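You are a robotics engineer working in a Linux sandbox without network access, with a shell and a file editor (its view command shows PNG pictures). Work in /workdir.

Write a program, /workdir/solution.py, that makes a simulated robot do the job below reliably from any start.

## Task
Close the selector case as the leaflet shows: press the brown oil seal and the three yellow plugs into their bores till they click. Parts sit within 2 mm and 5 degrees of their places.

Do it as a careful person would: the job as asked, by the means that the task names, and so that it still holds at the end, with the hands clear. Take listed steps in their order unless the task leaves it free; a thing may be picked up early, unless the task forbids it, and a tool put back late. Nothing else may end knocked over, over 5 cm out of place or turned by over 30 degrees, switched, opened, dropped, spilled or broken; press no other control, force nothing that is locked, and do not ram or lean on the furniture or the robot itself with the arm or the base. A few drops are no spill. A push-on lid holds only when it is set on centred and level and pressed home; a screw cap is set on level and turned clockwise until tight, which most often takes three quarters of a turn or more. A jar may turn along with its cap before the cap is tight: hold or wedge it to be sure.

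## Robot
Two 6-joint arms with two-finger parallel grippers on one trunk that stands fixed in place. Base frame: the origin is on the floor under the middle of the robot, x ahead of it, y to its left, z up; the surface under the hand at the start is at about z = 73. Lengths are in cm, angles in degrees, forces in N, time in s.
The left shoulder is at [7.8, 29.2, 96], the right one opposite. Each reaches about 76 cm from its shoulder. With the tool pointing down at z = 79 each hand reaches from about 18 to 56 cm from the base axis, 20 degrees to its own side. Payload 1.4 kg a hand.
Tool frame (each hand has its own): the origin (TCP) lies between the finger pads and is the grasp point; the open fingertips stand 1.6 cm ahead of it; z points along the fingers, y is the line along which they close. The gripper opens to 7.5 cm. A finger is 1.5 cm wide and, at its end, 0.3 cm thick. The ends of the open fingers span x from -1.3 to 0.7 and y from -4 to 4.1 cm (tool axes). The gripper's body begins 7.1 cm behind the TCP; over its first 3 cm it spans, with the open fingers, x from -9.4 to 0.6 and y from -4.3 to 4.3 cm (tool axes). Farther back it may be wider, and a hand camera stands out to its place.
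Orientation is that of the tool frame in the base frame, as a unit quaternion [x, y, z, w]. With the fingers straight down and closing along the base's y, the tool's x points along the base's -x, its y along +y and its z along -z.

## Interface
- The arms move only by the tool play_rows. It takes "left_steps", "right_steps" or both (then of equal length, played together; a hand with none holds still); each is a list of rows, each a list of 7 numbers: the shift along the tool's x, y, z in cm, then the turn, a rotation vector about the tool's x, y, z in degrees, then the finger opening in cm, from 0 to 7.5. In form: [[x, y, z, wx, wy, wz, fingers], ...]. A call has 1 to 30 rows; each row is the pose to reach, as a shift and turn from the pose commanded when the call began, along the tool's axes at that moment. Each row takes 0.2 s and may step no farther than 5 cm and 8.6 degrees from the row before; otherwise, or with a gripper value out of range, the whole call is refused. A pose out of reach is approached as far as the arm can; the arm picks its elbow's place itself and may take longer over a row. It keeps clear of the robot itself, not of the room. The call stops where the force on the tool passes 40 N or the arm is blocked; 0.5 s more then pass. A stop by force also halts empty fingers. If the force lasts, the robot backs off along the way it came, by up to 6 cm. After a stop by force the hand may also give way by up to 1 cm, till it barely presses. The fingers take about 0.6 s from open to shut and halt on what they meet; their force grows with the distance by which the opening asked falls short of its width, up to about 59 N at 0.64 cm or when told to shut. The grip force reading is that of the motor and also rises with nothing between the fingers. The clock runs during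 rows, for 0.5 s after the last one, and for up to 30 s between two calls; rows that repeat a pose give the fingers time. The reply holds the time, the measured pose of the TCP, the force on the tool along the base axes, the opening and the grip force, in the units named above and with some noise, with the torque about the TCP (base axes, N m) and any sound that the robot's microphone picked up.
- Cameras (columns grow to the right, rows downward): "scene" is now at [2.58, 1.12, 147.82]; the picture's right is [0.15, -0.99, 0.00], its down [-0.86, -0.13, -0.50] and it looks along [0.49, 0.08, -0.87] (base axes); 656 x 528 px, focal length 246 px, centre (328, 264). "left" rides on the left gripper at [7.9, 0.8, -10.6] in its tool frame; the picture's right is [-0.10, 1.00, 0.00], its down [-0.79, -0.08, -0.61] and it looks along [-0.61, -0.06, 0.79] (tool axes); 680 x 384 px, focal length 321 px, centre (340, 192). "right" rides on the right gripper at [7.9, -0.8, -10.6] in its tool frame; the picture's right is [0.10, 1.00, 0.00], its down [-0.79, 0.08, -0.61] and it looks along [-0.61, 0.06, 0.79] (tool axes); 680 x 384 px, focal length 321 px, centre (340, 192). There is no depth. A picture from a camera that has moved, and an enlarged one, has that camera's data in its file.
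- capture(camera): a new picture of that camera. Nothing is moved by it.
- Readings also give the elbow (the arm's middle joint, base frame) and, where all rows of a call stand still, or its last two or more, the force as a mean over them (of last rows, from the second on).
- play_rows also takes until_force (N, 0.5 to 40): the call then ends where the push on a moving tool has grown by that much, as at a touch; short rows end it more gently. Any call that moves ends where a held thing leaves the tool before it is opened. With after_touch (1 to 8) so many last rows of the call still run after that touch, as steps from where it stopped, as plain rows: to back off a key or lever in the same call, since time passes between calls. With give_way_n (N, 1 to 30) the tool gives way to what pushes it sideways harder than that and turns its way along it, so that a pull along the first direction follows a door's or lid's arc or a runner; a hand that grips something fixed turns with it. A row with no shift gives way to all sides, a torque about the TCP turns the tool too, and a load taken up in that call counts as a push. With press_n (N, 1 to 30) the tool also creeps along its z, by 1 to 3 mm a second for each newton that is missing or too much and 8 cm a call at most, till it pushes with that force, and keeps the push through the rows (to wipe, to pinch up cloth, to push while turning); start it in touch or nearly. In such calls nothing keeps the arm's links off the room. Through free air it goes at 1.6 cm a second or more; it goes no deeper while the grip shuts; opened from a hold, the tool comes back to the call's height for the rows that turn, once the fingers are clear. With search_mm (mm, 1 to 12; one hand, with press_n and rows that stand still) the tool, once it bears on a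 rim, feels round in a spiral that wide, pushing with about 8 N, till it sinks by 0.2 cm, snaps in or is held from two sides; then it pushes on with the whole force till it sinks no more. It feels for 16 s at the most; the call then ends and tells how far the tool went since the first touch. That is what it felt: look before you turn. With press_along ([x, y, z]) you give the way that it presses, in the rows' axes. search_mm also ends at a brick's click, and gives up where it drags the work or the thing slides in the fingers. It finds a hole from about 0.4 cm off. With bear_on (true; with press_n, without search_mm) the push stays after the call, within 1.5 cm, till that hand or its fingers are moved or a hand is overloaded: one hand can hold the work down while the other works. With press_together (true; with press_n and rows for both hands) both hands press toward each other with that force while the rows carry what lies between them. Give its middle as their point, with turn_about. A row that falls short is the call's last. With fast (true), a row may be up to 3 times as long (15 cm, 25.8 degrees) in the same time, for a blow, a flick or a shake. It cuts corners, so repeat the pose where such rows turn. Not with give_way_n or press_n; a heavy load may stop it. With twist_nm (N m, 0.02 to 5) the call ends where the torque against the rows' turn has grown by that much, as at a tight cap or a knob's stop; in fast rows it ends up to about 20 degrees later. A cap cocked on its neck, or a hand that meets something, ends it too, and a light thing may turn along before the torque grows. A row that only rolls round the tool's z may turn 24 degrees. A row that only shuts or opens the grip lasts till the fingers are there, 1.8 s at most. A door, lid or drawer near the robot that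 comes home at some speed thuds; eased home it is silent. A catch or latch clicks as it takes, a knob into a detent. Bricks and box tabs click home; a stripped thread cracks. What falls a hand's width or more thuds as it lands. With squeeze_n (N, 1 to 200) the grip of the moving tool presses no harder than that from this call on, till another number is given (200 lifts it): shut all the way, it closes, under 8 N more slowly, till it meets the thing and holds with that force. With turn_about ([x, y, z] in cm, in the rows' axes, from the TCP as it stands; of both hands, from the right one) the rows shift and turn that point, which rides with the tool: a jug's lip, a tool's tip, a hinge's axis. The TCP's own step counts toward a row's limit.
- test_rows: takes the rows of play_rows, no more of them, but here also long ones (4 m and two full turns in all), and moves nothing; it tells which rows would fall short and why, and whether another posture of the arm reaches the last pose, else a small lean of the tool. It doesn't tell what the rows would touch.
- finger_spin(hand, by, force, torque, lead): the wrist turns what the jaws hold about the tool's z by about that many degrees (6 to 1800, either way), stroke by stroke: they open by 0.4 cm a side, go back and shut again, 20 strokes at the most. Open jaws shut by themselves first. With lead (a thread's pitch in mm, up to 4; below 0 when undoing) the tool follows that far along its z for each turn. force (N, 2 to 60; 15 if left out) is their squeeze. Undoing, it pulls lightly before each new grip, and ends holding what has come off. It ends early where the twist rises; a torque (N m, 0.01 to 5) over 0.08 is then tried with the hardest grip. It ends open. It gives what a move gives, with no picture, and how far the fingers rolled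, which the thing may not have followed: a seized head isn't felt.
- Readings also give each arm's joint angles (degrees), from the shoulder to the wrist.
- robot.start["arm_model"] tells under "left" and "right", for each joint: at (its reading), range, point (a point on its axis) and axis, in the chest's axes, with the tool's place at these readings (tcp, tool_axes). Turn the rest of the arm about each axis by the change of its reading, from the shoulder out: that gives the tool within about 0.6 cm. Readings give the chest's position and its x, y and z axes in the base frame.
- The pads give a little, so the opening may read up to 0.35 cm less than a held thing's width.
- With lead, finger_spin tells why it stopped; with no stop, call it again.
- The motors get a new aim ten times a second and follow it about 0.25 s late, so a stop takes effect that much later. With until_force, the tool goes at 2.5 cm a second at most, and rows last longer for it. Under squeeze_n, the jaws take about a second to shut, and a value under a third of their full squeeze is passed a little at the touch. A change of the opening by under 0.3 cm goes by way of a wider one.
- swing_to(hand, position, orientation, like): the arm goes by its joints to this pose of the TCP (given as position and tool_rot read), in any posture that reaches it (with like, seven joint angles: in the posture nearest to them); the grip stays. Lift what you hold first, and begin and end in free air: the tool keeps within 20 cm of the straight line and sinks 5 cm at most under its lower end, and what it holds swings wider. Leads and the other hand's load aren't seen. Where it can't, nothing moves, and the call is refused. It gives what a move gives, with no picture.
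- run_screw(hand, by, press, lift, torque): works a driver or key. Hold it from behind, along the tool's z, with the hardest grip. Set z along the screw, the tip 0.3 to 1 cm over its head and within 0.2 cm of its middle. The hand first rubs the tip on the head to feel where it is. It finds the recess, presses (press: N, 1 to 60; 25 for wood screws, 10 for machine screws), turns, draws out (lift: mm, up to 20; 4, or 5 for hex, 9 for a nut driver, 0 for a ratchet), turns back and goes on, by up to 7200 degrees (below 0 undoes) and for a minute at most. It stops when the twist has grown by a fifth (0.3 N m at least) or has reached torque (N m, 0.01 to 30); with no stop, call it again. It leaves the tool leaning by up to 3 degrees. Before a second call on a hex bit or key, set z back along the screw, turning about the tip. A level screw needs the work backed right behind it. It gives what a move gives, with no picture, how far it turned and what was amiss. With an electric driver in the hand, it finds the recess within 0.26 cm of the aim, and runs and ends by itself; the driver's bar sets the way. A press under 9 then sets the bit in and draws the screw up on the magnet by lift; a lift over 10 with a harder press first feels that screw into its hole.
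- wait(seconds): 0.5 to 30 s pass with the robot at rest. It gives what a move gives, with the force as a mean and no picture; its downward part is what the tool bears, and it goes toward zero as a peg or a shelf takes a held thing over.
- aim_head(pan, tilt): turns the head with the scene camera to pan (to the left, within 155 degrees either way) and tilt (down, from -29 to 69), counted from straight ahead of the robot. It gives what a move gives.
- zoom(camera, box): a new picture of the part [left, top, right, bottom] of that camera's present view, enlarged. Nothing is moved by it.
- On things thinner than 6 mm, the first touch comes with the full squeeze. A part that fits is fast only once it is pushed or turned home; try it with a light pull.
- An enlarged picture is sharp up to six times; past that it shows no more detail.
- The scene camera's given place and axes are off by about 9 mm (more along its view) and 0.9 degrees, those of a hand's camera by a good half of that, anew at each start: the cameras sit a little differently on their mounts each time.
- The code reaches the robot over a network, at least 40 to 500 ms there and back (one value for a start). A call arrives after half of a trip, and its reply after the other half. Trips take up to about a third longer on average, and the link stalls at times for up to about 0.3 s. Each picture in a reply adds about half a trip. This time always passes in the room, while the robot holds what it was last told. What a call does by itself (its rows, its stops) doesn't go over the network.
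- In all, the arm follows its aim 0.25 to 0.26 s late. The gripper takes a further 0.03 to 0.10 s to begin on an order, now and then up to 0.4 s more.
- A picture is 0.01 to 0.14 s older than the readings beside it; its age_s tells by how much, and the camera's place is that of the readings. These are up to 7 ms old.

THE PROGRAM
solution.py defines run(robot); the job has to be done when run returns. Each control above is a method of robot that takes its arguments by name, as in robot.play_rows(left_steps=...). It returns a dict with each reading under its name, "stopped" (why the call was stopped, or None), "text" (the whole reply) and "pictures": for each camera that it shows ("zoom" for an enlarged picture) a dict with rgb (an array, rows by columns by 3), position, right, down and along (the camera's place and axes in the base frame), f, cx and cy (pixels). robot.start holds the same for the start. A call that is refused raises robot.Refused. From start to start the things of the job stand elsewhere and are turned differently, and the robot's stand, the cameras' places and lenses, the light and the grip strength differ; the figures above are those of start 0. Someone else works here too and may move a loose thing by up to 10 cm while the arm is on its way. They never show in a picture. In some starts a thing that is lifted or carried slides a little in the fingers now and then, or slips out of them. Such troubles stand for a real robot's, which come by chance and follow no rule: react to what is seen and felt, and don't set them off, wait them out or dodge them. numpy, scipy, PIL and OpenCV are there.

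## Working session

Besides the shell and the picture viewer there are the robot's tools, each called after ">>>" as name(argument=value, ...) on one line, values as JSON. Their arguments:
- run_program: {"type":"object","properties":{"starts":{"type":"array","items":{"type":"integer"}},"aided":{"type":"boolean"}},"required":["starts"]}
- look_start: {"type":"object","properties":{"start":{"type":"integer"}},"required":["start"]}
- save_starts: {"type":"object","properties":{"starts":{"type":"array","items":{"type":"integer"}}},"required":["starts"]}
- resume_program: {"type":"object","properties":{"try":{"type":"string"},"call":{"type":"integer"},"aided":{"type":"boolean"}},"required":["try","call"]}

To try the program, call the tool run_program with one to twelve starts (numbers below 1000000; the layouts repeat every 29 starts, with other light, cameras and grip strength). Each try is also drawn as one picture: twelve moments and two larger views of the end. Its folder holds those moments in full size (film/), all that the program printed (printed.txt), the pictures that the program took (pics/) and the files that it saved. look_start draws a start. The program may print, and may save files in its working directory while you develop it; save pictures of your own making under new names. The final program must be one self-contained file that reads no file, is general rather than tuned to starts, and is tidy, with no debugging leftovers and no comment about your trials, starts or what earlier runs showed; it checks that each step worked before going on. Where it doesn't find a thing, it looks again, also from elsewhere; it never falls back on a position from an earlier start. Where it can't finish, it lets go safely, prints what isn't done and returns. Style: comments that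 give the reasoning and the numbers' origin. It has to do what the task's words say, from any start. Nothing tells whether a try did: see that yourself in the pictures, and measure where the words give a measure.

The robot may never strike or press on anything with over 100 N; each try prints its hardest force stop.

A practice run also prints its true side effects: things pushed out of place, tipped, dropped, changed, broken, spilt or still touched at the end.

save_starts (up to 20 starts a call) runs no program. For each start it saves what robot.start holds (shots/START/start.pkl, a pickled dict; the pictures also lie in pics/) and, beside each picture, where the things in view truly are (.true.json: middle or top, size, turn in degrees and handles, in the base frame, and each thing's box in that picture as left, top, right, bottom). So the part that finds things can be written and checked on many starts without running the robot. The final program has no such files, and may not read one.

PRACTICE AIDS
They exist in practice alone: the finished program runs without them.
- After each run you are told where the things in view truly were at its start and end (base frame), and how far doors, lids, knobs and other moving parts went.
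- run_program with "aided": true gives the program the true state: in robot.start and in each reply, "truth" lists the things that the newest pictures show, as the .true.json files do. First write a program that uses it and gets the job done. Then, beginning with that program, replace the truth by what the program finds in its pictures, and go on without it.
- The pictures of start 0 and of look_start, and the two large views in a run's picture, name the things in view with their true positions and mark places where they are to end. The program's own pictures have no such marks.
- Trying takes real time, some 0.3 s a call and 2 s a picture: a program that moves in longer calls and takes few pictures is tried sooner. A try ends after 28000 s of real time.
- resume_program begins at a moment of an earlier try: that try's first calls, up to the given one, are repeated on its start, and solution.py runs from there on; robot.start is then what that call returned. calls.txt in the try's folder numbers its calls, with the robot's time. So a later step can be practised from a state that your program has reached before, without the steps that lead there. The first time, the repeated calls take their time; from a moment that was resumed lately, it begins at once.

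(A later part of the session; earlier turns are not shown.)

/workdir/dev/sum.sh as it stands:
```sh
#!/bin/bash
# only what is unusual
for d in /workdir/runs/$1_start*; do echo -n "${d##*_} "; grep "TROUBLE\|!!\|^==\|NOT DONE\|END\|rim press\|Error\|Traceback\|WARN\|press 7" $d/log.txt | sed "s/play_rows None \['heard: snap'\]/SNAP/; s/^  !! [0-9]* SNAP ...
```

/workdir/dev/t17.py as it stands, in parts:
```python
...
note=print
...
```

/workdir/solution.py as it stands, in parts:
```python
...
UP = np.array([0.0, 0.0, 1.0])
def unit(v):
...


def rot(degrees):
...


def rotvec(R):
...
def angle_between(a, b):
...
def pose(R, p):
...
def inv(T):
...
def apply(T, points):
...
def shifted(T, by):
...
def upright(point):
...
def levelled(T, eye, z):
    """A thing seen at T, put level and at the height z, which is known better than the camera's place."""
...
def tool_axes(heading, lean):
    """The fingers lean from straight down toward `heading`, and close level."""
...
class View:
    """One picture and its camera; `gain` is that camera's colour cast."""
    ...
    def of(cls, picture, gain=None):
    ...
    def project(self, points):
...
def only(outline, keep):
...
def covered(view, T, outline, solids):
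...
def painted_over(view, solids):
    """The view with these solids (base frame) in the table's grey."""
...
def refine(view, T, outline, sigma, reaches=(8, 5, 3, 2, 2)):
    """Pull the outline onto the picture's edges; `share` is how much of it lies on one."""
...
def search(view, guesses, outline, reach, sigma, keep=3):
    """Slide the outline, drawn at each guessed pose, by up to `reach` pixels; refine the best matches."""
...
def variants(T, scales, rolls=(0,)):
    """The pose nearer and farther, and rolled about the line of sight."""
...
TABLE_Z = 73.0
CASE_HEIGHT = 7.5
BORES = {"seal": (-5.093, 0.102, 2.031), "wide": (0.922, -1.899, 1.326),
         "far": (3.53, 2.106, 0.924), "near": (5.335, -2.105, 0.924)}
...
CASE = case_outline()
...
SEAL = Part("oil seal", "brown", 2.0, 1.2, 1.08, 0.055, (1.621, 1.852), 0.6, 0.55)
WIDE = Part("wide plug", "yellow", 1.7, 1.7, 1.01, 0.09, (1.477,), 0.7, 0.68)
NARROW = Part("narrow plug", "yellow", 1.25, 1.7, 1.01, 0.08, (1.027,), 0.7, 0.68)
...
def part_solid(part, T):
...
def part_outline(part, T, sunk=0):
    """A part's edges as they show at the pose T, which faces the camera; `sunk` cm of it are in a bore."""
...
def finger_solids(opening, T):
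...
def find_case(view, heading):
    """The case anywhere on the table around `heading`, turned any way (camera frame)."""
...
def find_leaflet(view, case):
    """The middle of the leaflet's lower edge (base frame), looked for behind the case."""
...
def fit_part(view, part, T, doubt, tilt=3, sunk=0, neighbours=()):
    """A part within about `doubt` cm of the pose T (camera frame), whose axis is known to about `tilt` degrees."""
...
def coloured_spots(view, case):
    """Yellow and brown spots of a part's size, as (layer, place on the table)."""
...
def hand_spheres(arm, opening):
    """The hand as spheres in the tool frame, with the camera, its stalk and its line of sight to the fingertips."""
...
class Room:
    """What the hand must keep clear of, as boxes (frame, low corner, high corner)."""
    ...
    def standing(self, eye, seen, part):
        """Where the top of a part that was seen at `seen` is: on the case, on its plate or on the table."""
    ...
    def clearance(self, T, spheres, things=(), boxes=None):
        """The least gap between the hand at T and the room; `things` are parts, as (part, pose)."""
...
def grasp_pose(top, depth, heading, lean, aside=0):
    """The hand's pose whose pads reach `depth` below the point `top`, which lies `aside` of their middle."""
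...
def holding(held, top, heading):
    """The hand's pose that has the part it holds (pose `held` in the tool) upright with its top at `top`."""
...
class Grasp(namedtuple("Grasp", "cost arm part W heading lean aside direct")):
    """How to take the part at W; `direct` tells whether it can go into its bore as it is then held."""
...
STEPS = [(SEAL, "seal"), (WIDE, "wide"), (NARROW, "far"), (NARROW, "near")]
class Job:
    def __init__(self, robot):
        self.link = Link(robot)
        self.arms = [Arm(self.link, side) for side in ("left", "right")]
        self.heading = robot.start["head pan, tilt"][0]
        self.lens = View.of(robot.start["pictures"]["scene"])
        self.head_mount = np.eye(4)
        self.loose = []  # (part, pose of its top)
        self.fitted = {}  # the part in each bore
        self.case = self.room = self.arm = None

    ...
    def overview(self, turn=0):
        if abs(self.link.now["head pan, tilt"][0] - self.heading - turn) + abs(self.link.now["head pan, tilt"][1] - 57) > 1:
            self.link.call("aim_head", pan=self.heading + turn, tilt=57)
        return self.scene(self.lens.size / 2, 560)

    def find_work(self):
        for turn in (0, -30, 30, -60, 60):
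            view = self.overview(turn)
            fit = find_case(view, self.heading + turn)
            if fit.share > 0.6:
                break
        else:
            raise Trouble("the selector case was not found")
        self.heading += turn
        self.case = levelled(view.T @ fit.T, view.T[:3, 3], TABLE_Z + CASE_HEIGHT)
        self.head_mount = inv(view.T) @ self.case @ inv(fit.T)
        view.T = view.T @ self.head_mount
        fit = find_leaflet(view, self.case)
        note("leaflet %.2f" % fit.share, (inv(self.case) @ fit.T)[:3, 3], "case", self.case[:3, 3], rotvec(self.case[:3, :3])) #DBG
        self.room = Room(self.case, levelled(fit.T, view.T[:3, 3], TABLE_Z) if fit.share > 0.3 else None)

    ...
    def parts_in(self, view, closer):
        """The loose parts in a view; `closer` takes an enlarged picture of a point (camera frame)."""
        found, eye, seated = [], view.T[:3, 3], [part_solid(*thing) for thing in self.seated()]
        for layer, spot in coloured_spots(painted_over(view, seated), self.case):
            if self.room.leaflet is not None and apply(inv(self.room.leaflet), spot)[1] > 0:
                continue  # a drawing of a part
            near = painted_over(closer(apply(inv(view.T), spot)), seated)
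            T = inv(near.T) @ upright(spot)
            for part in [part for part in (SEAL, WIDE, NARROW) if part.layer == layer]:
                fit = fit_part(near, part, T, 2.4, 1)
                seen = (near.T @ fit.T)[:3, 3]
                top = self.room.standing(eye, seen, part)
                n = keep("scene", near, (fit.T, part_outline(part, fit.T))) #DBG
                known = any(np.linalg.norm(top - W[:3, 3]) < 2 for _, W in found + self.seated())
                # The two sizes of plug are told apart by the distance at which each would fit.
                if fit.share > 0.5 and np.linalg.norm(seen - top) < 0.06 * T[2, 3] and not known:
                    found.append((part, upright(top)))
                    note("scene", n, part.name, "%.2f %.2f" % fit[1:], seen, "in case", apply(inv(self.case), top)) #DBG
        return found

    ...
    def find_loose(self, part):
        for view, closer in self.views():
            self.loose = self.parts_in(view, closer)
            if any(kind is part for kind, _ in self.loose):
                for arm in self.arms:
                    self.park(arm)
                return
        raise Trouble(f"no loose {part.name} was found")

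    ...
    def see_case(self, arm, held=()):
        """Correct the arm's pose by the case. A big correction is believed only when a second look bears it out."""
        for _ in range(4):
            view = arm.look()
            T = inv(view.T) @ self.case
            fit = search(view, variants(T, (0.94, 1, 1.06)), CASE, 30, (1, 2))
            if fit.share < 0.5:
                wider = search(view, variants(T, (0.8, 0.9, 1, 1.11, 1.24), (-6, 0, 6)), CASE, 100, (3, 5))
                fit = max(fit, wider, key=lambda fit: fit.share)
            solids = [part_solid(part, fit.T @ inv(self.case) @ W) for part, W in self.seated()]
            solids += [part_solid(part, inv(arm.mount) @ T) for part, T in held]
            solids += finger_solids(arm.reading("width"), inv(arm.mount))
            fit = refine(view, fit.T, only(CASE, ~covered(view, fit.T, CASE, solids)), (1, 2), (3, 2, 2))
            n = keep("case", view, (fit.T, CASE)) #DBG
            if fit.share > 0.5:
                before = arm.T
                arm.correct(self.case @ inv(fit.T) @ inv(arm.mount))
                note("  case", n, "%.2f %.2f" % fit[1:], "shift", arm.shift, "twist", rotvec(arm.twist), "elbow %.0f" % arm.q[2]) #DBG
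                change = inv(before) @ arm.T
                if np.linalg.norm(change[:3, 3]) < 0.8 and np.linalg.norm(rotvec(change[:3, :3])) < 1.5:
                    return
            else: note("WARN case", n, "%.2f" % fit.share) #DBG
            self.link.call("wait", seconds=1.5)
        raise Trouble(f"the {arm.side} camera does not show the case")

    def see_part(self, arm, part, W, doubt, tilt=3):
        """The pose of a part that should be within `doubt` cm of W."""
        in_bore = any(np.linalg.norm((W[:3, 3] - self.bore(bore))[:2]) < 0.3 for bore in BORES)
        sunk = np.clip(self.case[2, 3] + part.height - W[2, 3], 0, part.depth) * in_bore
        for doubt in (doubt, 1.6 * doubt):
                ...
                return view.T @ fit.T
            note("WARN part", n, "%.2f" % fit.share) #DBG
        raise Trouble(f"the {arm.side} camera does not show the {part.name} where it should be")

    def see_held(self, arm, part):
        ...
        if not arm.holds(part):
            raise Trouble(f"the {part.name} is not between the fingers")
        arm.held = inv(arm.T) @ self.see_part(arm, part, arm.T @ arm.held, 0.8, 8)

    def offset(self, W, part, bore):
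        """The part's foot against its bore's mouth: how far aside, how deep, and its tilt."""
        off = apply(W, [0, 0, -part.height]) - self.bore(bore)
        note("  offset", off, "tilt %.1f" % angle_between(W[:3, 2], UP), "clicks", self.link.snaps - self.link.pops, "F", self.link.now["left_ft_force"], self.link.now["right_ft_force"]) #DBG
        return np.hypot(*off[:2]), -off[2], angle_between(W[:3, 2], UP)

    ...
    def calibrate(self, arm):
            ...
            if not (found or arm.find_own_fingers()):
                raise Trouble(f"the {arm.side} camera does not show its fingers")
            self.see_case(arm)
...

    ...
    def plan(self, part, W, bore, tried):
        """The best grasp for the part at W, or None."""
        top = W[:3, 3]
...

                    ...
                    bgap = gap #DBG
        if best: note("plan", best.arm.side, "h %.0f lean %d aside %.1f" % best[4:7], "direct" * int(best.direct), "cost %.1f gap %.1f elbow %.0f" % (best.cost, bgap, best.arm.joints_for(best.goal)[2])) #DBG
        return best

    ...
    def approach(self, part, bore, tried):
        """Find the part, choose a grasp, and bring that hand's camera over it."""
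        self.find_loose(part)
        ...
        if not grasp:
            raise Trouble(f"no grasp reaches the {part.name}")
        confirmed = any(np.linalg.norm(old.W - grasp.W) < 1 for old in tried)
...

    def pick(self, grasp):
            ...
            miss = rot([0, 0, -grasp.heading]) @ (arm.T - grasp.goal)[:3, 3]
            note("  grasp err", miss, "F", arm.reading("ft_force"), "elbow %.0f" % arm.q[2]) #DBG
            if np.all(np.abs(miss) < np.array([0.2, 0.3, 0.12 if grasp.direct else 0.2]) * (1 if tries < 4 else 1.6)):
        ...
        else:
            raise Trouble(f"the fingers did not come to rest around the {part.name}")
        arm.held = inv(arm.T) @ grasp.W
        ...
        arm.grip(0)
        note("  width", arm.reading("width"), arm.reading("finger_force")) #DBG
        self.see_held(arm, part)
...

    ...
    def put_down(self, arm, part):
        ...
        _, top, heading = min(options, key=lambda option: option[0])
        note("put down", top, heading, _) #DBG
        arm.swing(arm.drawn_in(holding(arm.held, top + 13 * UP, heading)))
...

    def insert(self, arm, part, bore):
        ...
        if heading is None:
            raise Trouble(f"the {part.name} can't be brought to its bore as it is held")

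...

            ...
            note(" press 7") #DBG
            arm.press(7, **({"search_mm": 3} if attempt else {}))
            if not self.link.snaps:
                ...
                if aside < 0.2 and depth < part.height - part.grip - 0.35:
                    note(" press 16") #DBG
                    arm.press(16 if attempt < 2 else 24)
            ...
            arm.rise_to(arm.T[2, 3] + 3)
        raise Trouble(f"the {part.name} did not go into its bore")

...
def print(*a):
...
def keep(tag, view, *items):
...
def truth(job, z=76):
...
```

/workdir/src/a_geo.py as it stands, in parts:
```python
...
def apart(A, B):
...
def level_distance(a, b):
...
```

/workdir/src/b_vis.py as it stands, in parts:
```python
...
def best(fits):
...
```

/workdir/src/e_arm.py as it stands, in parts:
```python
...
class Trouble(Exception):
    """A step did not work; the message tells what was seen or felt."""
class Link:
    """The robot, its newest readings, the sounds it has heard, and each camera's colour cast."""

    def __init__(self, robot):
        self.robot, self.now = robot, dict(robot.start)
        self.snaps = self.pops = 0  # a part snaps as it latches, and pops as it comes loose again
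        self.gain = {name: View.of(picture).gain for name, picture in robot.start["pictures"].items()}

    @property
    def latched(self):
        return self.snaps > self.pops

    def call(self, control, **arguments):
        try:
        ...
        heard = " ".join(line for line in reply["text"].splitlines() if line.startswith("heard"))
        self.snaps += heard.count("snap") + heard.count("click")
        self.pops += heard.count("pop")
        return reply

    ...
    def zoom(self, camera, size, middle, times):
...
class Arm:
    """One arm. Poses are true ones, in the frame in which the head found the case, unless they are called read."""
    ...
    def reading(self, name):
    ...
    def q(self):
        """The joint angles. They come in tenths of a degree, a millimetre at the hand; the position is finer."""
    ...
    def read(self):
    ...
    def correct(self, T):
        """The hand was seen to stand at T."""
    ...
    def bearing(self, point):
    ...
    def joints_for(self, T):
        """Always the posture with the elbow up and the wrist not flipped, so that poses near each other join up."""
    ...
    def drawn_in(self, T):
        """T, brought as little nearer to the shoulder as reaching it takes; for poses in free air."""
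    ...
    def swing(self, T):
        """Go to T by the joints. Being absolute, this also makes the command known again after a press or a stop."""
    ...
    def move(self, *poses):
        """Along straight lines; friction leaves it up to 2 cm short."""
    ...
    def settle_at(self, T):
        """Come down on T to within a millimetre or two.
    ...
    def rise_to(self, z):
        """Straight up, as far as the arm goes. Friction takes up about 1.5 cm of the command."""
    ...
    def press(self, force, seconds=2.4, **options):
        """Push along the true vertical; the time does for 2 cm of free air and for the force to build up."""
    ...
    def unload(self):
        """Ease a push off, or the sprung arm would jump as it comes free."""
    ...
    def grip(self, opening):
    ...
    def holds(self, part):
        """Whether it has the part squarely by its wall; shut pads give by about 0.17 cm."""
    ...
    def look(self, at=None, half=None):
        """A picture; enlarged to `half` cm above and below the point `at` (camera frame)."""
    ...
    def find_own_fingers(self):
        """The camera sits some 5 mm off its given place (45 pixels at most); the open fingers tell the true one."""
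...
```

```bash
cd /workdir; cat > src/g_job.py <<'E'


# ======== The job

class Job:
    def __init__(self, robot):
        self.link = Link(robot)
        self.arms = [Arm(self.link, side) for side in ("left", "right")]
        self.heading = robot.start["head pan, tilt"][0]  # the head starts out facing the work
        self.lens = View.of(robot.start["pictures"]["scene"])
        self.head_mount = np.eye(4)  # the head camera's true pose against its given one
        self.case = self.room = self.grasp = None
        self.loose = []  # as (part, pose)
        self.fitted = {}  # the part in each bore, home or not yet

    def bore(self, name):
        return apply(self.case, [*BORES[name][:2], 0])

    def seat(self, part, bore):
        """The pose of a part that is home."""
        return upright(self.bore(bore) + (part.height - part.depth) * UP)

    def seated(self):
        return [(part, self.seat(part, bore)) for bore, part in self.fitted.items()]

    @property
    def all_latched(self):
        return self.link.latched >= len(self.fitted)

    # ---- Looking with the head

    def park(self, arm):
        """Folded up high, so that the head sees past it. On the work's side it turns out less: a wall may be there."""
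        if not arm.parked:
            heading = self.heading if arm.base[1] * self.heading < 0 else self.heading / 3
            arm.swing(pose(tool_axes(heading, 35), np.r_[arm.base[:2], 110] + 23 * rot([0, 0, heading])[:, 0]))
            arm.parked = True

    def scene(self, middle, f):
        view = self.link.zoom("scene", self.lens.size, middle, f / self.lens.f)
        view.T = view.T @ self.head_mount
        return view

    def overview(self, turn=0):
        """Tilted by 57 degrees, and with a focal length of 560 pixels, the picture is filled by the bench."""
        aim = self.heading + turn, 57
        if np.abs(np.subtract(self.link.now["head pan, tilt"], aim)).sum() > 1:
            self.link.call("aim_head", pan=aim[0], tilt=aim[1])
        return self.scene(self.lens.size / 2, 560)

    def find_work(self):
        for turn in (0, -30, 30, -60, 60):
            view = self.overview(turn)
            fit = find_case(view, self.heading + turn)
            if fit.share > 0.6:
                break
        else:
            raise Trouble("the selector case was not found")
        self.heading += turn
        # The case stands level, so what tilt it seems to have is the camera's own.
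        self.case = levelled(view.T @ fit.T, view.eye, TABLE_Z + CASE_HEIGHT)
        self.head_mount = inv(view.T) @ self.case @ inv(fit.T)
        view.T = view.T @ self.head_mount
        fit = find_leaflet(view, self.case)  # the case and the arms hide much of it, so a smaller share has to do
        note("leaflet %.2f" % fit.share, (inv(self.case) @ fit.T)[:3, 3], "case", self.case[:3, 3], rotvec(self.case[:3, :3])) #DBG
        self.room = Room(self.case, levelled(fit.T, view.eye, TABLE_Z) if fit.share > 0.3 else None)

    def parts_in(self, view, closer):
        """The loose parts in a view; `closer` takes an enlarged picture of a point (camera frame)."""
        found, seated = [], [part_solid(*thing) for thing in self.seated()]
        for layer, spot in coloured_spots(painted_over(view, seated), self.case):
            if self.room.leaflet is not None and apply(inv(self.room.leaflet), spot)[1] > 0:
                continue  # a drawing of a part
            near = painted_over(closer(apply(inv(view.T), spot)), seated)
            T = inv(near.T) @ upright(spot)
            for part in (kind for kind in (SEAL, WIDE, NARROW) if kind.layer == layer):
                fit = fit_part(near, part, T, 2.4, 1)
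                seen = (near.T @ fit.T)[:3, 3]
                top = self.room.standing(view.eye, seen, part)
                n = keep("scene", near, (fit.T, part_outline(part, fit.T))) #DBG
                known = any(apart(upright(top), W) < 2 for _, W in found + self.seated())
                # The plugs differ by a third in size, so the wrong one fits only at a distance where nothing stands.
                if fit.share > 0.5 and np.linalg.norm(seen - top) < 0.06 * T[2, 3] and not known:
                    found.append((part, upright(top)))
                    note("scene", n, part.name, "%.2f" % fit.share, seen, "in case", apply(inv(self.case), top)) #DBG
        return found

    def views(self):
        """Pictures of the bench, each with a way to enlarge a point of it: from the head, then from the hands."""
        def closer(at):
            return self.scene(self.lens.project(at), 6 * self.lens.f)

        for turn in (0, -25, 25):
            yield self.overview(turn), closer
        for arm in sorted(self.arms, key=lambda arm: np.linalg.norm(arm.base - self.case[:3, 3])):
            self.calibrate(arm)
            for turn, distance in ((0, 48), (-30, 40), (30, 40), (0, 28)):  # far, to both sides, near
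                heading = arm.bearing(self.case[:3, 3]) + turn
                T = pose(tool_axes(heading, 0), np.r_[arm.base[:2], 100] + distance * rot([0, 0, heading])[:, 0])
                if arm.strain(T) < 3 and self.room.clearance(T, hand_spheres(arm, 7.5)) > 4:
                    arm.swing(T)
                    yield arm.look(), lambda at: arm.look(at, 5)
            yield self.overview(), closer  # with this arm out of its usual place
            self.park(arm)

    def find_loose(self, part):
        for view, closer in self.views():
            self.loose = self.parts_in(view, closer)
            if any(kind is part for kind, _ in self.loose):
                for arm in self.arms:
                    self.park(arm)
                return
        raise Trouble(f"no loose {part.name} was found")

    # ---- Looking with a hand

    def see_case(self, arm, held=None):
        """Correct the arm's pose by the case; `held` is the part in its fingers."""
        for _ in range(4):
            view = arm.look()
            T = inv(view.T) @ self.case
            fit = search(view, variants(T, (0.94, 1, 1.06)), CASE, 30, (1, 2))
            if fit.share < 0.5:  # the readings may be 6 degrees off, and the head's idea of the case a few cm
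                fit = best([fit, search(view, variants(T, (0.8, 0.9, 1, 1.11, 1.24), (-6, 0, 6)), CASE, 100, (3, 5))])
            solids = [part_solid(part, fit.T @ inv(self.case) @ W) for part, W in self.seated()]
            solids += finger_solids(arm.reading("width"), inv(arm.mount))
            if held:
                solids.append(part_solid(held, inv(arm.mount) @ arm.held))
            fit = refine(view, fit.T, only(CASE, ~covered(view, fit.T, CASE, solids)), (1, 2))
            n = keep("case", view, (fit.T, CASE)) #DBG
            if fit.share > 0.5:
                before = arm.T
                arm.correct(self.case @ inv(fit.T) @ inv(arm.mount))
                note("  case", n, "%.2f" % fit.share, "shift", arm.shift, "twist", rotvec(arm.twist), "elbow %.0f" % arm.q[2]) #DBG
                # The readings' error changes slowly, so a big correction counts only once a second look bears it out.
                if apart(before, arm.T) < 0.8 and np.linalg.norm(rotvec(before[:3, :3].T @ arm.T[:3, :3])) < 1.5:
                    return
            else: note("WARN case", n, "%.2f" % fit.share) #DBG
            self.link.call("wait", seconds=1.5)
        raise Trouble(f"the {arm.side} camera does not show the case")

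    def see_part(self, arm, part, W, doubt, tilt=3):
        """The pose of a part that should be within `doubt` cm and `tilt` degrees of W."""
        in_bore = any(level_distance(W[:3, 3], self.bore(bore)) < 0.3 for bore in BORES)
        sunk = np.clip(self.case[2, 3] + part.height - W[2, 3], 0, part.depth) * in_bore
        others = [(kind, seat) for kind, seat in self.seated() if level_distance(seat[:3, 3], W[:3, 3]) > 1]
        for reach in (doubt, 1.6 * doubt):
            camera = inv(arm.T @ arm.mount)
            T = camera @ W
            view = arm.look(T[:3, 3], part.radius + 0.6 + reach)
            fit = fit_part(view, part, T, reach, tilt, sunk, [part_solid(kind, camera @ seat) for kind, seat in others])
            n = keep("part", view, (fit.T, part_outline(part, fit.T, sunk))) #DBG
            note("  part", n, "%.2f" % fit.share, (view.T @ fit.T)[:3, 3], np.degrees((view.T @ fit.T)[:2, 2]), "in tool", (arm.mount @ fit.T)[:3, 3], np.degrees((arm.mount @ fit.T)[:3, 2])) #DBG
            # The fingers hide up to a third of it. At a wrong height, it is a plug of the other size.
            if fit.share > 0.45 and abs((view.T @ fit.T - W)[2, 3]) < 1 + reach / 4:
                return view.T @ fit.T
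            note("WARN part", n, "%.2f" % fit.share) #DBG
        raise Trouble(f"the {arm.side} camera does not show the {part.name} where it should be")

    def see_held(self, arm, part):
        """Things may slide in the fingers, so the part's pose in the tool is measured anew each time."""
        if not arm.holds(part):
            raise Trouble(f"the {part.name} is not between the fingers")
        arm.held = inv(arm.T) @ self.see_part(arm, part, arm.T @ arm.held, 0.8, 8)

    def offset(self, W, part, bore):
        """The part's foot against its bore's mouth: how far aside, how deep, and its tilt."""
        foot, mouth = apply(W, [0, 0, -part.height]), self.bore(bore)
        note("  offset", foot - mouth, "tilt %.1f" % angle_between(W[:3, 2], UP), "clicks", self.link.latched, "F", self.link.now["left_ft_force"], self.link.now["right_ft_force"]) #DBG
        return level_distance(foot, mouth), mouth[2] - foot[2], angle_between(W[:3, 2], UP)

    def see_held_at(self, arm, part, bore):
        self.see_case(arm, part)
        self.see_held(arm, part)
        return self.offset(arm.T @ arm.held, part, bore)

    def hold_over(self, arm, point, up, back):
        heading = arm.bearing(point)
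        arm.swing(arm.drawn_in(pose(tool_axes(heading, 22), point + rot([0, 0, heading]) @ [-back, 0, up])))

    def calibrate(self, arm):
        """Once for each arm: its camera against its fingers, then itself against the case, from a safe 12 cm up."""
        if not arm.calibrated:
            found = arm.find_own_fingers()
            self.hold_over(arm, self.case[:3, 3], 12, 8)
            if not (found or arm.find_own_fingers()):
                raise Trouble(f"the {arm.side} camera does not show its fingers")
            self.see_case(arm)
            arm.calibrated = True

    # ---- Planning
    # A cost of 1 stands for 30 degrees of turn at the wrist, 10 degrees off the best lean, or 8 degrees of strain.

    def heading_for(self, arm, part, held, top, things):
        """The cost and the heading at which the arm best sets down what it holds, with its top at `top`."""
        things = [(kind, W) for kind, W in things if level_distance(W[:3, 3], top) > 1]
        over_case, hand = top[2] > self.case[2, 3], hand_spheres(arm, 2 * part.radius + 0.6)
        needed = 0.3 if over_case else 2  # over the case the hand's place is known to a millimetre, elsewhere to 2 cm
        least, chosen = math.inf, None
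        for turn in (0, -15, 15, -30, 30, -45, 45):
            T = holding(held, top, arm.bearing(top) + turn)
            if abs(turn) / 30 < least and self.room.clearance(T, hand, things, over_case) > needed:
                # It must also reach what a press commands below the goal, and the run-up above it.
                cost = abs(turn) / 30 + max(arm.strain(shifted(T, dz * UP)) for dz in (-1.3, 2.7))
                if cost < least:
                    least, chosen = cost, arm.bearing(top) + turn
        return least, chosen

    def candidates(self, part, W, tried):
        """Every grasp that may be in reach, with the part of its cost that is quick to tell."""
        top, failed = W[:3, 3], [old for old in tried if apart(old.W, W) < 3]
        most = 3.15 - part.radius  # taken this far aside with the hand wide open, a finger still has 0.6 cm to spare
        for arm, lean, turn, aside in product(self.arms, range(-30, 51, 4), range(-120, 121, 5), (0, -most, most)):
            distance, heading = level_distance(top, arm.base), arm.bearing(top) + turn
            if distance < 58 + 0.3 * lean * math.cos(math.radians(turn)):  # a hand that leans out reaches farther
                # At a lean of 26 degrees the case is in easy reach, and the camera sees the bore under the part.
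                cost = abs(lean - 26) / 10 + abs(turn) / 30 + distance / 100 + 2 * bool(aside)
                # After a failure, another way of going about it is preferred.
                cost += sum(0.5 + 1.5 * (abs(old.heading - heading) < 25) for old in failed if old.arm is arm)
                yield Grasp(cost, arm, part, W, heading, lean, aside, True)

    def plan(self, part, W, bore, tried):
        """The best grasp for the part at W, or None."""
        things = [thing for thing in self.loose + self.seated() if thing[1] is not W]
        detour = 3  # the cost of putting the part down and taking it anew

        @cache
        def onward(arm, lean):
            if not 5 < lean < 40:  # else the case is too far, or the fingers' front edge meets it
                return detour
            held = inv(grasp_pose(np.zeros(3), part.grip, 0, lean))
            return min(detour, self.heading_for(arm, part, held, self.seat(part, bore)[:3, 3], things)[0])

        least, chosen = math.inf, None
        for grasp in sorted(self.candidates(part, W, tried), key=lambda grasp: grasp.cost):
            if grasp.cost > least:
                break
            arm, T = grasp.arm, grasp.goal
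            hand = hand_spheres(arm, grasp.opening)
            way_down = np.concatenate([hand + [*up * T[2, :3], 0] for up in (0, 3, 8)])
            gap = self.room.clearance(T, way_down, things)
            cost = grasp.cost + 6 * max(0, 2 - gap)  # room comes before comfort
            if gap > 0.1 and cost < least:
                strain = arm.strain(T)
                cost += onward(arm, grasp.lean) + strain + strain ** 2 / 2
                if cost < least:
                    least, chosen = cost, grasp._replace(cost=cost, direct=onward(arm, grasp.lean) < detour)
                    bgap = gap #DBG
        if chosen: note("plan", chosen.arm.side, "h %.0f lean %d aside %.1f" % chosen[4:7], "direct" * int(chosen.direct), "cost %.1f gap %.1f elbow %.0f" % (chosen.cost, bgap, chosen.arm.joints_for(chosen.goal)[2])) #DBG
        return chosen

    # ---- Taking a part and putting it down

    def approach(self, part, bore, tried):
        """Find the part, choose a grasp, and bring that hand's camera over it."""
        self.find_loose(part)
        grasps = [self.plan(part, W, bore, tried) for kind, W in self.loose if kind is part]
        grasp = min(filter(None, grasps), key=lambda grasp: grasp.cost, default=None)
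        if not grasp:
            raise Trouble(f"no grasp reaches the {part.name}")
        seen_there_before = any(apart(old.W, grasp.W) < 1 for old in tried)
        tried.append(grasp)
        self.loose = [thing for thing in self.loose if thing[1] is not grasp.W]
        arm = grasp.arm
        self.calibrate(arm)
        arm.grip(grasp.opening)
        # Drawn back along its line of sight and raised, the hand is above the case and has the part in view.
        T = grasp._replace(lean=min(grasp.lean, 30), aside=0).goal
        arm.swing(arm.drawn_in(shifted(T, 6 * unit((T @ arm.mount - grasp.W)[:3, 3]) + 9 * UP)))
        W = self.see_part(arm, part, grasp.W, 3)
        # Head and hand agree to about 2 cm. A part that is farther off has other neighbours, and needs a new plan.
        if apart(W, grasp.W) > 3 and not seen_there_before:
            raise Trouble(f"the {part.name} is not where the head saw it")
        return grasp._replace(W=W)

    def pick(self, grasp):
        arm, part = grasp.arm, grasp.part
        arm.move(*(arm.drawn_in(shifted(grasp.goal, dz * UP)) for dz in (8, 3)))
        arm.settle_at(shifted(grasp.goal, 1.5 * UP))
        # Forward, the pads must meet the widest line; sideways, they centre the part; the depth decides how far the
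        # fingertips let it into the bore.
        allowed = np.array([0.2, 0.3, 0.12 if grasp.direct else 0.2])
        for tries in range(7):
            grasp = grasp._replace(W=self.see_part(arm, part, grasp.W, 1.5))
            miss = rot([0, 0, -grasp.heading]) @ (arm.T - grasp.goal)[:3, 3]
            note("  grasp err", miss, "F", arm.reading("ft_force"), "elbow %.0f" % arm.q[2]) #DBG
            if np.all(np.abs(miss) < allowed * (1 if tries < 4 else 1.6)):
                break
            arm.settle_at(grasp.goal)
        else:
            raise Trouble(f"the fingers did not come to rest around the {part.name}")
        self.grasp, arm.held = grasp, inv(arm.T) @ grasp.W
        arm.held[1, 3] = 0  # the fingers push it to their middle
        arm.grip(0)
        note("  width", arm.reading("width"), arm.reading("finger_force")) #DBG
        self.see_held(arm, part)
        rise = self.case[2, 3] + 7 + part.height - grasp.W[2, 3]  # a swing may sink by 5 cm
        arm.move(*(arm.drawn_in(shifted(grasp.goal, dz * UP)) for dz in (3, rise / 2 + 1.5, rise)))
        self.see_held(arm, part)

    def release(self, arm, part):
        arm.unload()
        arm.grip(2 * part.radius + 0.8)  # no wider, for the neighbours' sake
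        arm.rise_to(arm.T[2, 3] + 3)

    def put_down(self, arm, part):
        """On a free spot in front of the case, where it can be taken at ease; failing that, where it came from."""
        least, top, heading = math.inf, self.grasp.W[:3, 3], self.grasp.heading
        for x, y in product(range(-24, 25, 4), (-14, -18, -22)):  # between the case's plate and the bench's edge
            spot = apply(self.case, [x, y, part.height - CASE_HEIGHT])
            cost, way = self.heading_for(arm, part, arm.held, spot, self.loose)
            if way is not None and all(level_distance(W[:3, 3], spot) > 8 for _, W in self.loose):
                cost += min(arm.strain(holding(arm.held, spot + 10 * UP, way)), 2)
                # Best is the middle of the arm's reach, toward the other arm, and clear of the robot's shelf.
                cost += abs(level_distance(spot, arm.base) - 42) / 6 + abs(spot[1]) / 20 + max(0, 32 - spot[0])
                if cost < least:
                    least, top, heading = cost, spot, way
        note("put down", top, heading, least) #DBG
        arm.swing(arm.drawn_in(holding(arm.held, top + 13 * UP, heading)))
        arm.move(holding(arm.held, top + 3 * UP, heading))
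        arm.settle_at(holding(arm.held, top + UP, heading))
        self.release(arm, part)  # its light push first brings the part down on the bench

    def clear_away(self):
        """Both hands empty and parked. They rise straight up first, since a swing may sink by 5 cm."""
        for arm in self.arms:
            if not arm.parked:
                arm.rise_to(self.case[2, 3] + 6.5)
                if arm.loaded:
                    self.put_down(arm, self.grasp.part)
                    arm.rise_to(self.case[2, 3] + 6.5)
                self.park(arm)

    # ---- Pressing a part in

    def insert(self, arm, part, bore):
        """Line the held part up with its bore, push it in as far as the grip lets it go, and let go."""
        _, heading = self.heading_for(arm, part, arm.held, self.seat(part, bore)[:3, 3], self.seated())
        if heading is None:
            raise Trouble(f"the {part.name} can't be brought to its bore as it is held")

        def over(gap):
            return holding(arm.held, self.bore(bore) + (part.height + gap) * UP, heading)

        for attempt in range(4):
            arm.swing(arm.drawn_in(over(6.5)))
            self.see_held(arm, part)
            arm.settle_at(over(1.5))
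            self.see_held_at(arm, part, bore)
            for tries in range(8):  # the chamfers take up about a millimetre; it gets less strict as it goes on
                arm.settle_at(over(0.4))
                aside, depth, tilt = self.see_held_at(arm, part, bore)
                if aside < 0.08 + 0.01 * tries and tilt < 1.5 + 0.2 * tries and depth > -0.7:
                    break
            # Lightly at first, so that a part on the bore's edge isn't wrenched in the fingers. If the camera's aim
            # has missed once, the hand also feels for the bore.
            latched = self.link.latched
            note(" press 7") #DBG
            arm.press(7, **({"search_mm": 3} if attempt else {}))
            if self.link.latched <= latched:
                aside, depth, _ = self.see_held_at(arm, part, bore)
                # Harder only over the bore, and while the fingertips are still clear of the case.
                if aside < 0.2 and depth < part.height - part.grip - 0.35:
                    note(" press 16") #DBG
                    arm.press(16 if attempt < 2 else 24)
            truth(self) #DBG
            # Deeper than the chamfers, it is in the bore and stands by itself.
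            if self.link.latched > latched or self.see_held_at(arm, part, bore)[1] > 0.17:
                self.fitted[bore] = part
                self.release(arm, part)
                return
            arm.unload()
            arm.rise_to(arm.T[2, 3] + 3)
        raise Trouble(f"the {part.name} did not go into its bore")

    def misfit(self, arm, part, bore):
        """How far a fitted part is from its seat, as a share of the task's 2 mm and 5 degrees."""
        self.hold_over(arm, self.bore(bore), 5, 3)
        self.see_case(arm)
        seat = self.seat(part, bore)
        try:
            W = self.see_part(arm, part, seat, 0.8)
            aside, _, tilt = self.offset(W, part, bore)
            if aside > 0.4:
                raise Trouble(f"the {part.name} is not in its bore")
        except Trouble:
            if not self.all_latched:
                del self.fitted[bore]  # it is to be looked for again
            raise
        # Its size in the picture gives its distance to 2 mm only. Where the line of sight meets the bore's axis is
        # five times as sure.
        eye = (arm.T @ arm.mount)[:3, 3]
        top = eye + (W[:3, 3] - eye) * level_distance(seat[:3, 3], eye) / level_distance(W[:3, 3], eye)
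        note("  proud %.2f" % (top[2] - seat[2, 3])); truth(self) #DBG
        return max((top[2] - seat[2, 3]) / 0.2, tilt / 5)

    def press_rim(self, arm, part, bore, force):
        """Push with the fingertips on two opposite spots of the rim, so that the part goes in square."""
        seat, options = self.seat(part, bore), []
        top = seat[:3, 3]
        for lean in range(10, 45, 5):  # as upright as the reach allows
            held = inv(grasp_pose(top, 0, 0, lean)) @ seat
            cost, heading = self.heading_for(arm, part, held, top, self.seated())
            options.append((cost + abs(lean - 20) / 5, heading, held))
        _, heading, held = min(options, key=lambda option: option[0])
        if heading is None:
            raise Trouble(f"the {part.name} is out of the {arm.side} arm's reach")
        arm.grip(part.radius + part.rim[0] - 0.35)  # the tips, 0.3 cm thick, over the middle of the rim
        arm.move(arm.drawn_in(holding(held, top + 4 * UP, heading)))
        for tries in range(8):  # across the rim they must meet it to a millimetre; along it they are wider
            arm.settle_at(holding(held, top + UP, heading))
            self.see_case(arm)
            miss = rot([0, 0, -heading]) @ (arm.T @ held - seat)[:3, 3]
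            note("  rim err", miss) #DBG
            if abs(miss[0]) < 0.2 and abs(miss[1]) < 0.08 + 0.01 * tries:
                break
        note(" rim press", force) #DBG
        arm.press(force)
        keep("rim", arm.look((inv(arm.T @ arm.mount) @ upright(top))[:3, 3], 3)); note("F", arm.reading("ft_force")) #DBG
        arm.unload()
        arm.opening = 2 * part.radius + 0.8  # opened on the way up, they don't hide the part from the next look
        arm.rise_to(arm.T[2, 3] + 2.5)

    def press_home(self, arm, part, bore):
        """Push till the part has clicked and sits well within the tolerance.

        A part latches at 10 to 15 N. The pushes rise from there, and stay well short of the arm's stop at 40 N."""
        for force in (16, 22, 28):
            if self.misfit(arm, part, bore) < 0.4 and self.all_latched:
                return
            self.press_rim(arm, part, bore, force)
            for other in self.fitted:  # if a click is still missing, it may be an earlier part that has popped loose
                if other != bore and force > 16 and not self.all_latched:
                    self.press_rim(arm, self.fitted[other], other, force)
        if self.misfit(arm, part, bore) > 0.9:
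            raise Trouble(f"the {part.name} does not go all the way in")
        if not self.all_latched:
            print(f"The {part.name} sits at its full depth, but no click was heard.")

    # ---- The steps

    def begin(self):
        for arm in self.arms:
            self.park(arm)
        self.find_work()

    def fit(self, part, bore):
        """One step of the leaflet. Each attempt starts with empty hands and a new look."""
        tried = []
        for _ in range(10):
            try:
                self.clear_away()
                if bore not in self.fitted:
                    self.pick(self.approach(part, bore, tried))
                    if not self.grasp.direct:
                        continue  # it is put down, and taken anew
                    self.insert(self.grasp.arm, part, bore)
                self.press_home(self.grasp.arm, part, bore)
                self.link.latched = len(self.fitted)  # a stray or missed sound is not carried into the next step
                return
            except Trouble as trouble:
                print(f"Starting over: {trouble}.")
                truth(self, 0) #DBG
        raise Trouble(f"ten attempts at the {part.name} have failed")

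    def leave(self):
        for _ in range(3):
            try:
                self.clear_away()
                return
            except Trouble as trouble:
                print(f"The hands are not clear yet: {trouble}.")


def run(robot):
    job, todo = Job(robot), list(STEPS)
    try:
        job.begin()
        while todo:  # the order is the leaflet's, so no step is skipped
            note("==", todo[0][0].name, todo[0][1], "t=%.0f" % job.link.now["time"]) #DBG
            job.fit(*todo[0])
            todo.pop(0)
    except Trouble as trouble:
        print(f"Giving up: {trouble}.")
    finally:
        if job.case is not None:
            job.leave()
    for part, bore in todo:
        print(f"Not done: the {part.name} is not pressed home in the {bore} bore.")
    note("END", list(job.fitted), "t=%.0f" % job.link.now["time"]) #DBG
E
python - <<'E'
import re
p='/workdir/src/e_arm.py'; s=open(p).read()
s=s.replace('''        self.snaps = self.pops = 0  # a part snaps as it latches, and pops as it comes loose again
''','''        self.latched = 0  # how many parts are: each snaps as it latches, and pops if it comes loose again
''')
s=s.replace('''    @property
    def latched(self):
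        return self.snaps > self.pops

''','')
s=s.replace('''        self.snaps += heard.count("snap") + heard.count("click")
        self.pops += heard.count("pop")
''','''        self.latched += heard.count("snap") + heard.count("click") - heard.count("pop")
''')
open(p,'w').write(s)
E
sed -i 's/grep "TROUBLE/grep "Starting over\\|Giving up\\|not clear\\|no click\\|Not done\\|TROUBLE/' dev/sum.sh
dev/mk.sh final; awk 'length>120' solution.py; wc solution.py; python -m pyflakes solution.py; dev/mk.sh; cd dev; python t17.py 0 1 3 5 13 15 18
```

```text
 1306  8998 66020 solution.py
0 seal: plan left h -39 lean 26 aside 0.0 direct cost 0.4 gap 3.2 elbow 132
0 wide: plan left h -12 lean 26 aside 0.0 direct cost 0.5 gap 3.6 elbow 104
0 far: plan right h 16 lean 30 aside 0.0 direct cost 0.9 gap 3.9 elbow 103
plan right h 42 lean 30 aside 0.0 direct cost 0.9 gap 6.2 elbow 118
0 near: plan right h 16 lean 26 aside 0.0 direct cost 0.5 gap 3.9 elbow 97
1 seal: plan left h -21 lean 30 aside 0.0 direct cost 0.8 gap 4.1 elbow 122
1 wide: plan right h 31 lean 46 aside 1.4  cost 12.1 gap 1.4 elbow 55
1 far: plan right h 7 lean 26 aside 0.0 direct cost 0.5 gap 6.2 elbow 94
plan right h 33 lean 26 aside 0.0 direct cost 0.4 gap 3.2 elbow 116
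1 near: plan right h 7 lean 26 aside 0.0 direct cost 0.5 gap 6.2 elbow 94
3 seal: plan left h -13 lean 26 aside 0.0 direct cost 0.4 gap 4.2 elbow 119
3 wide: plan left h -10 lean 26 aside 0.0 direct cost 0.5 gap 5.4 elbow 98
3 far: plan right h 37 lean 50 aside 1.9  cost 20.6 gap 0.1 elbow 52
plan right h 49 lean 30 aside 0.0 direct cost 0.8 gap 3.8 elbow 122
    time 2.1
3 near: plan right h 37 lean 50 aside 1.9  cost 20.6 gap 0.1 elbow 52
5 seal: plan right h 26 lean 26 aside 0.0 direct cost 0.3 gap 3.6 elbow 138
5 wide: plan right h 20 lean -26 aside 0.0  cost 8.7 gap 2.0 elbow 121
    time 5.6
5 far: plan right h -23 lean 6 aside 0.0 direct cost 5.0 gap 1.6 elbow 85
plan right h 20 lean 26 aside 0.0 direct cost 1.5 gap 2.3 elbow 82
5 near: plan right h -23 lean 6 aside 0.0 direct cost 5.0 gap 1.6 elbow 85
13 seal: plan left h -22 lean 14 aside 1.1 direct cost 4.1 gap 2.1 elbow 106
13 wide: plan left h 26 lean 22 aside -1.4 direct cost 9.4 gap 0.9 elbow 117
    time 3.3
13 far: plan left h -17 lean -30 aside -1.9  cost 12.4 gap 1.8 elbow 121
plan left h 1 lean 26 aside 0.0 direct cost 0.7 gap 2.1 elbow 85
    time 5.6
13 near: plan left h -17 lean -30 aside -1.9  cost 12.4 gap 1.8 elbow 121
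    time 5.7
15 seal: plan left h -15 lean 30 aside 0.0 direct cost 0.8 gap 7.3 elbow 124
15 wide: plan left h -5 lean 46 aside 0.0  cost 5.6 gap 7.2 elbow 62
    time 2.8
15 far: plan right h 41 lean 26 aside 0.0 direct cost 1.4 gap 2.0 elbow 115
plan right h 43 lean 26 aside 0.0 direct cost 0.4 gap 6.7 elbow 116
15 near: plan right h 41 lean 26 aside 0.0 direct cost 1.4 gap 2.0 elbow 115
18 seal: plan left h -23 lean 38 aside 0.0 direct cost 4.4 gap 1.7 elbow 57
18 wide: plan left h -22 lean 26 aside 0.0 direct cost 0.4 gap 2.5 elbow 125
18 far: plan left h -28 lean 26 aside 0.0 direct cost 0.5 gap 3.0 elbow 82
plan left h -4 lean 38 aside 0.0 direct cost 5.7 gap 2.9 elbow 44
    time 2.1
18 near: plan left h -4 lean 38 aside 0.0 direct cost 5.7 gap 2.9 elbow 44
    time 2.1
python3.13: No module named pyflakes
```

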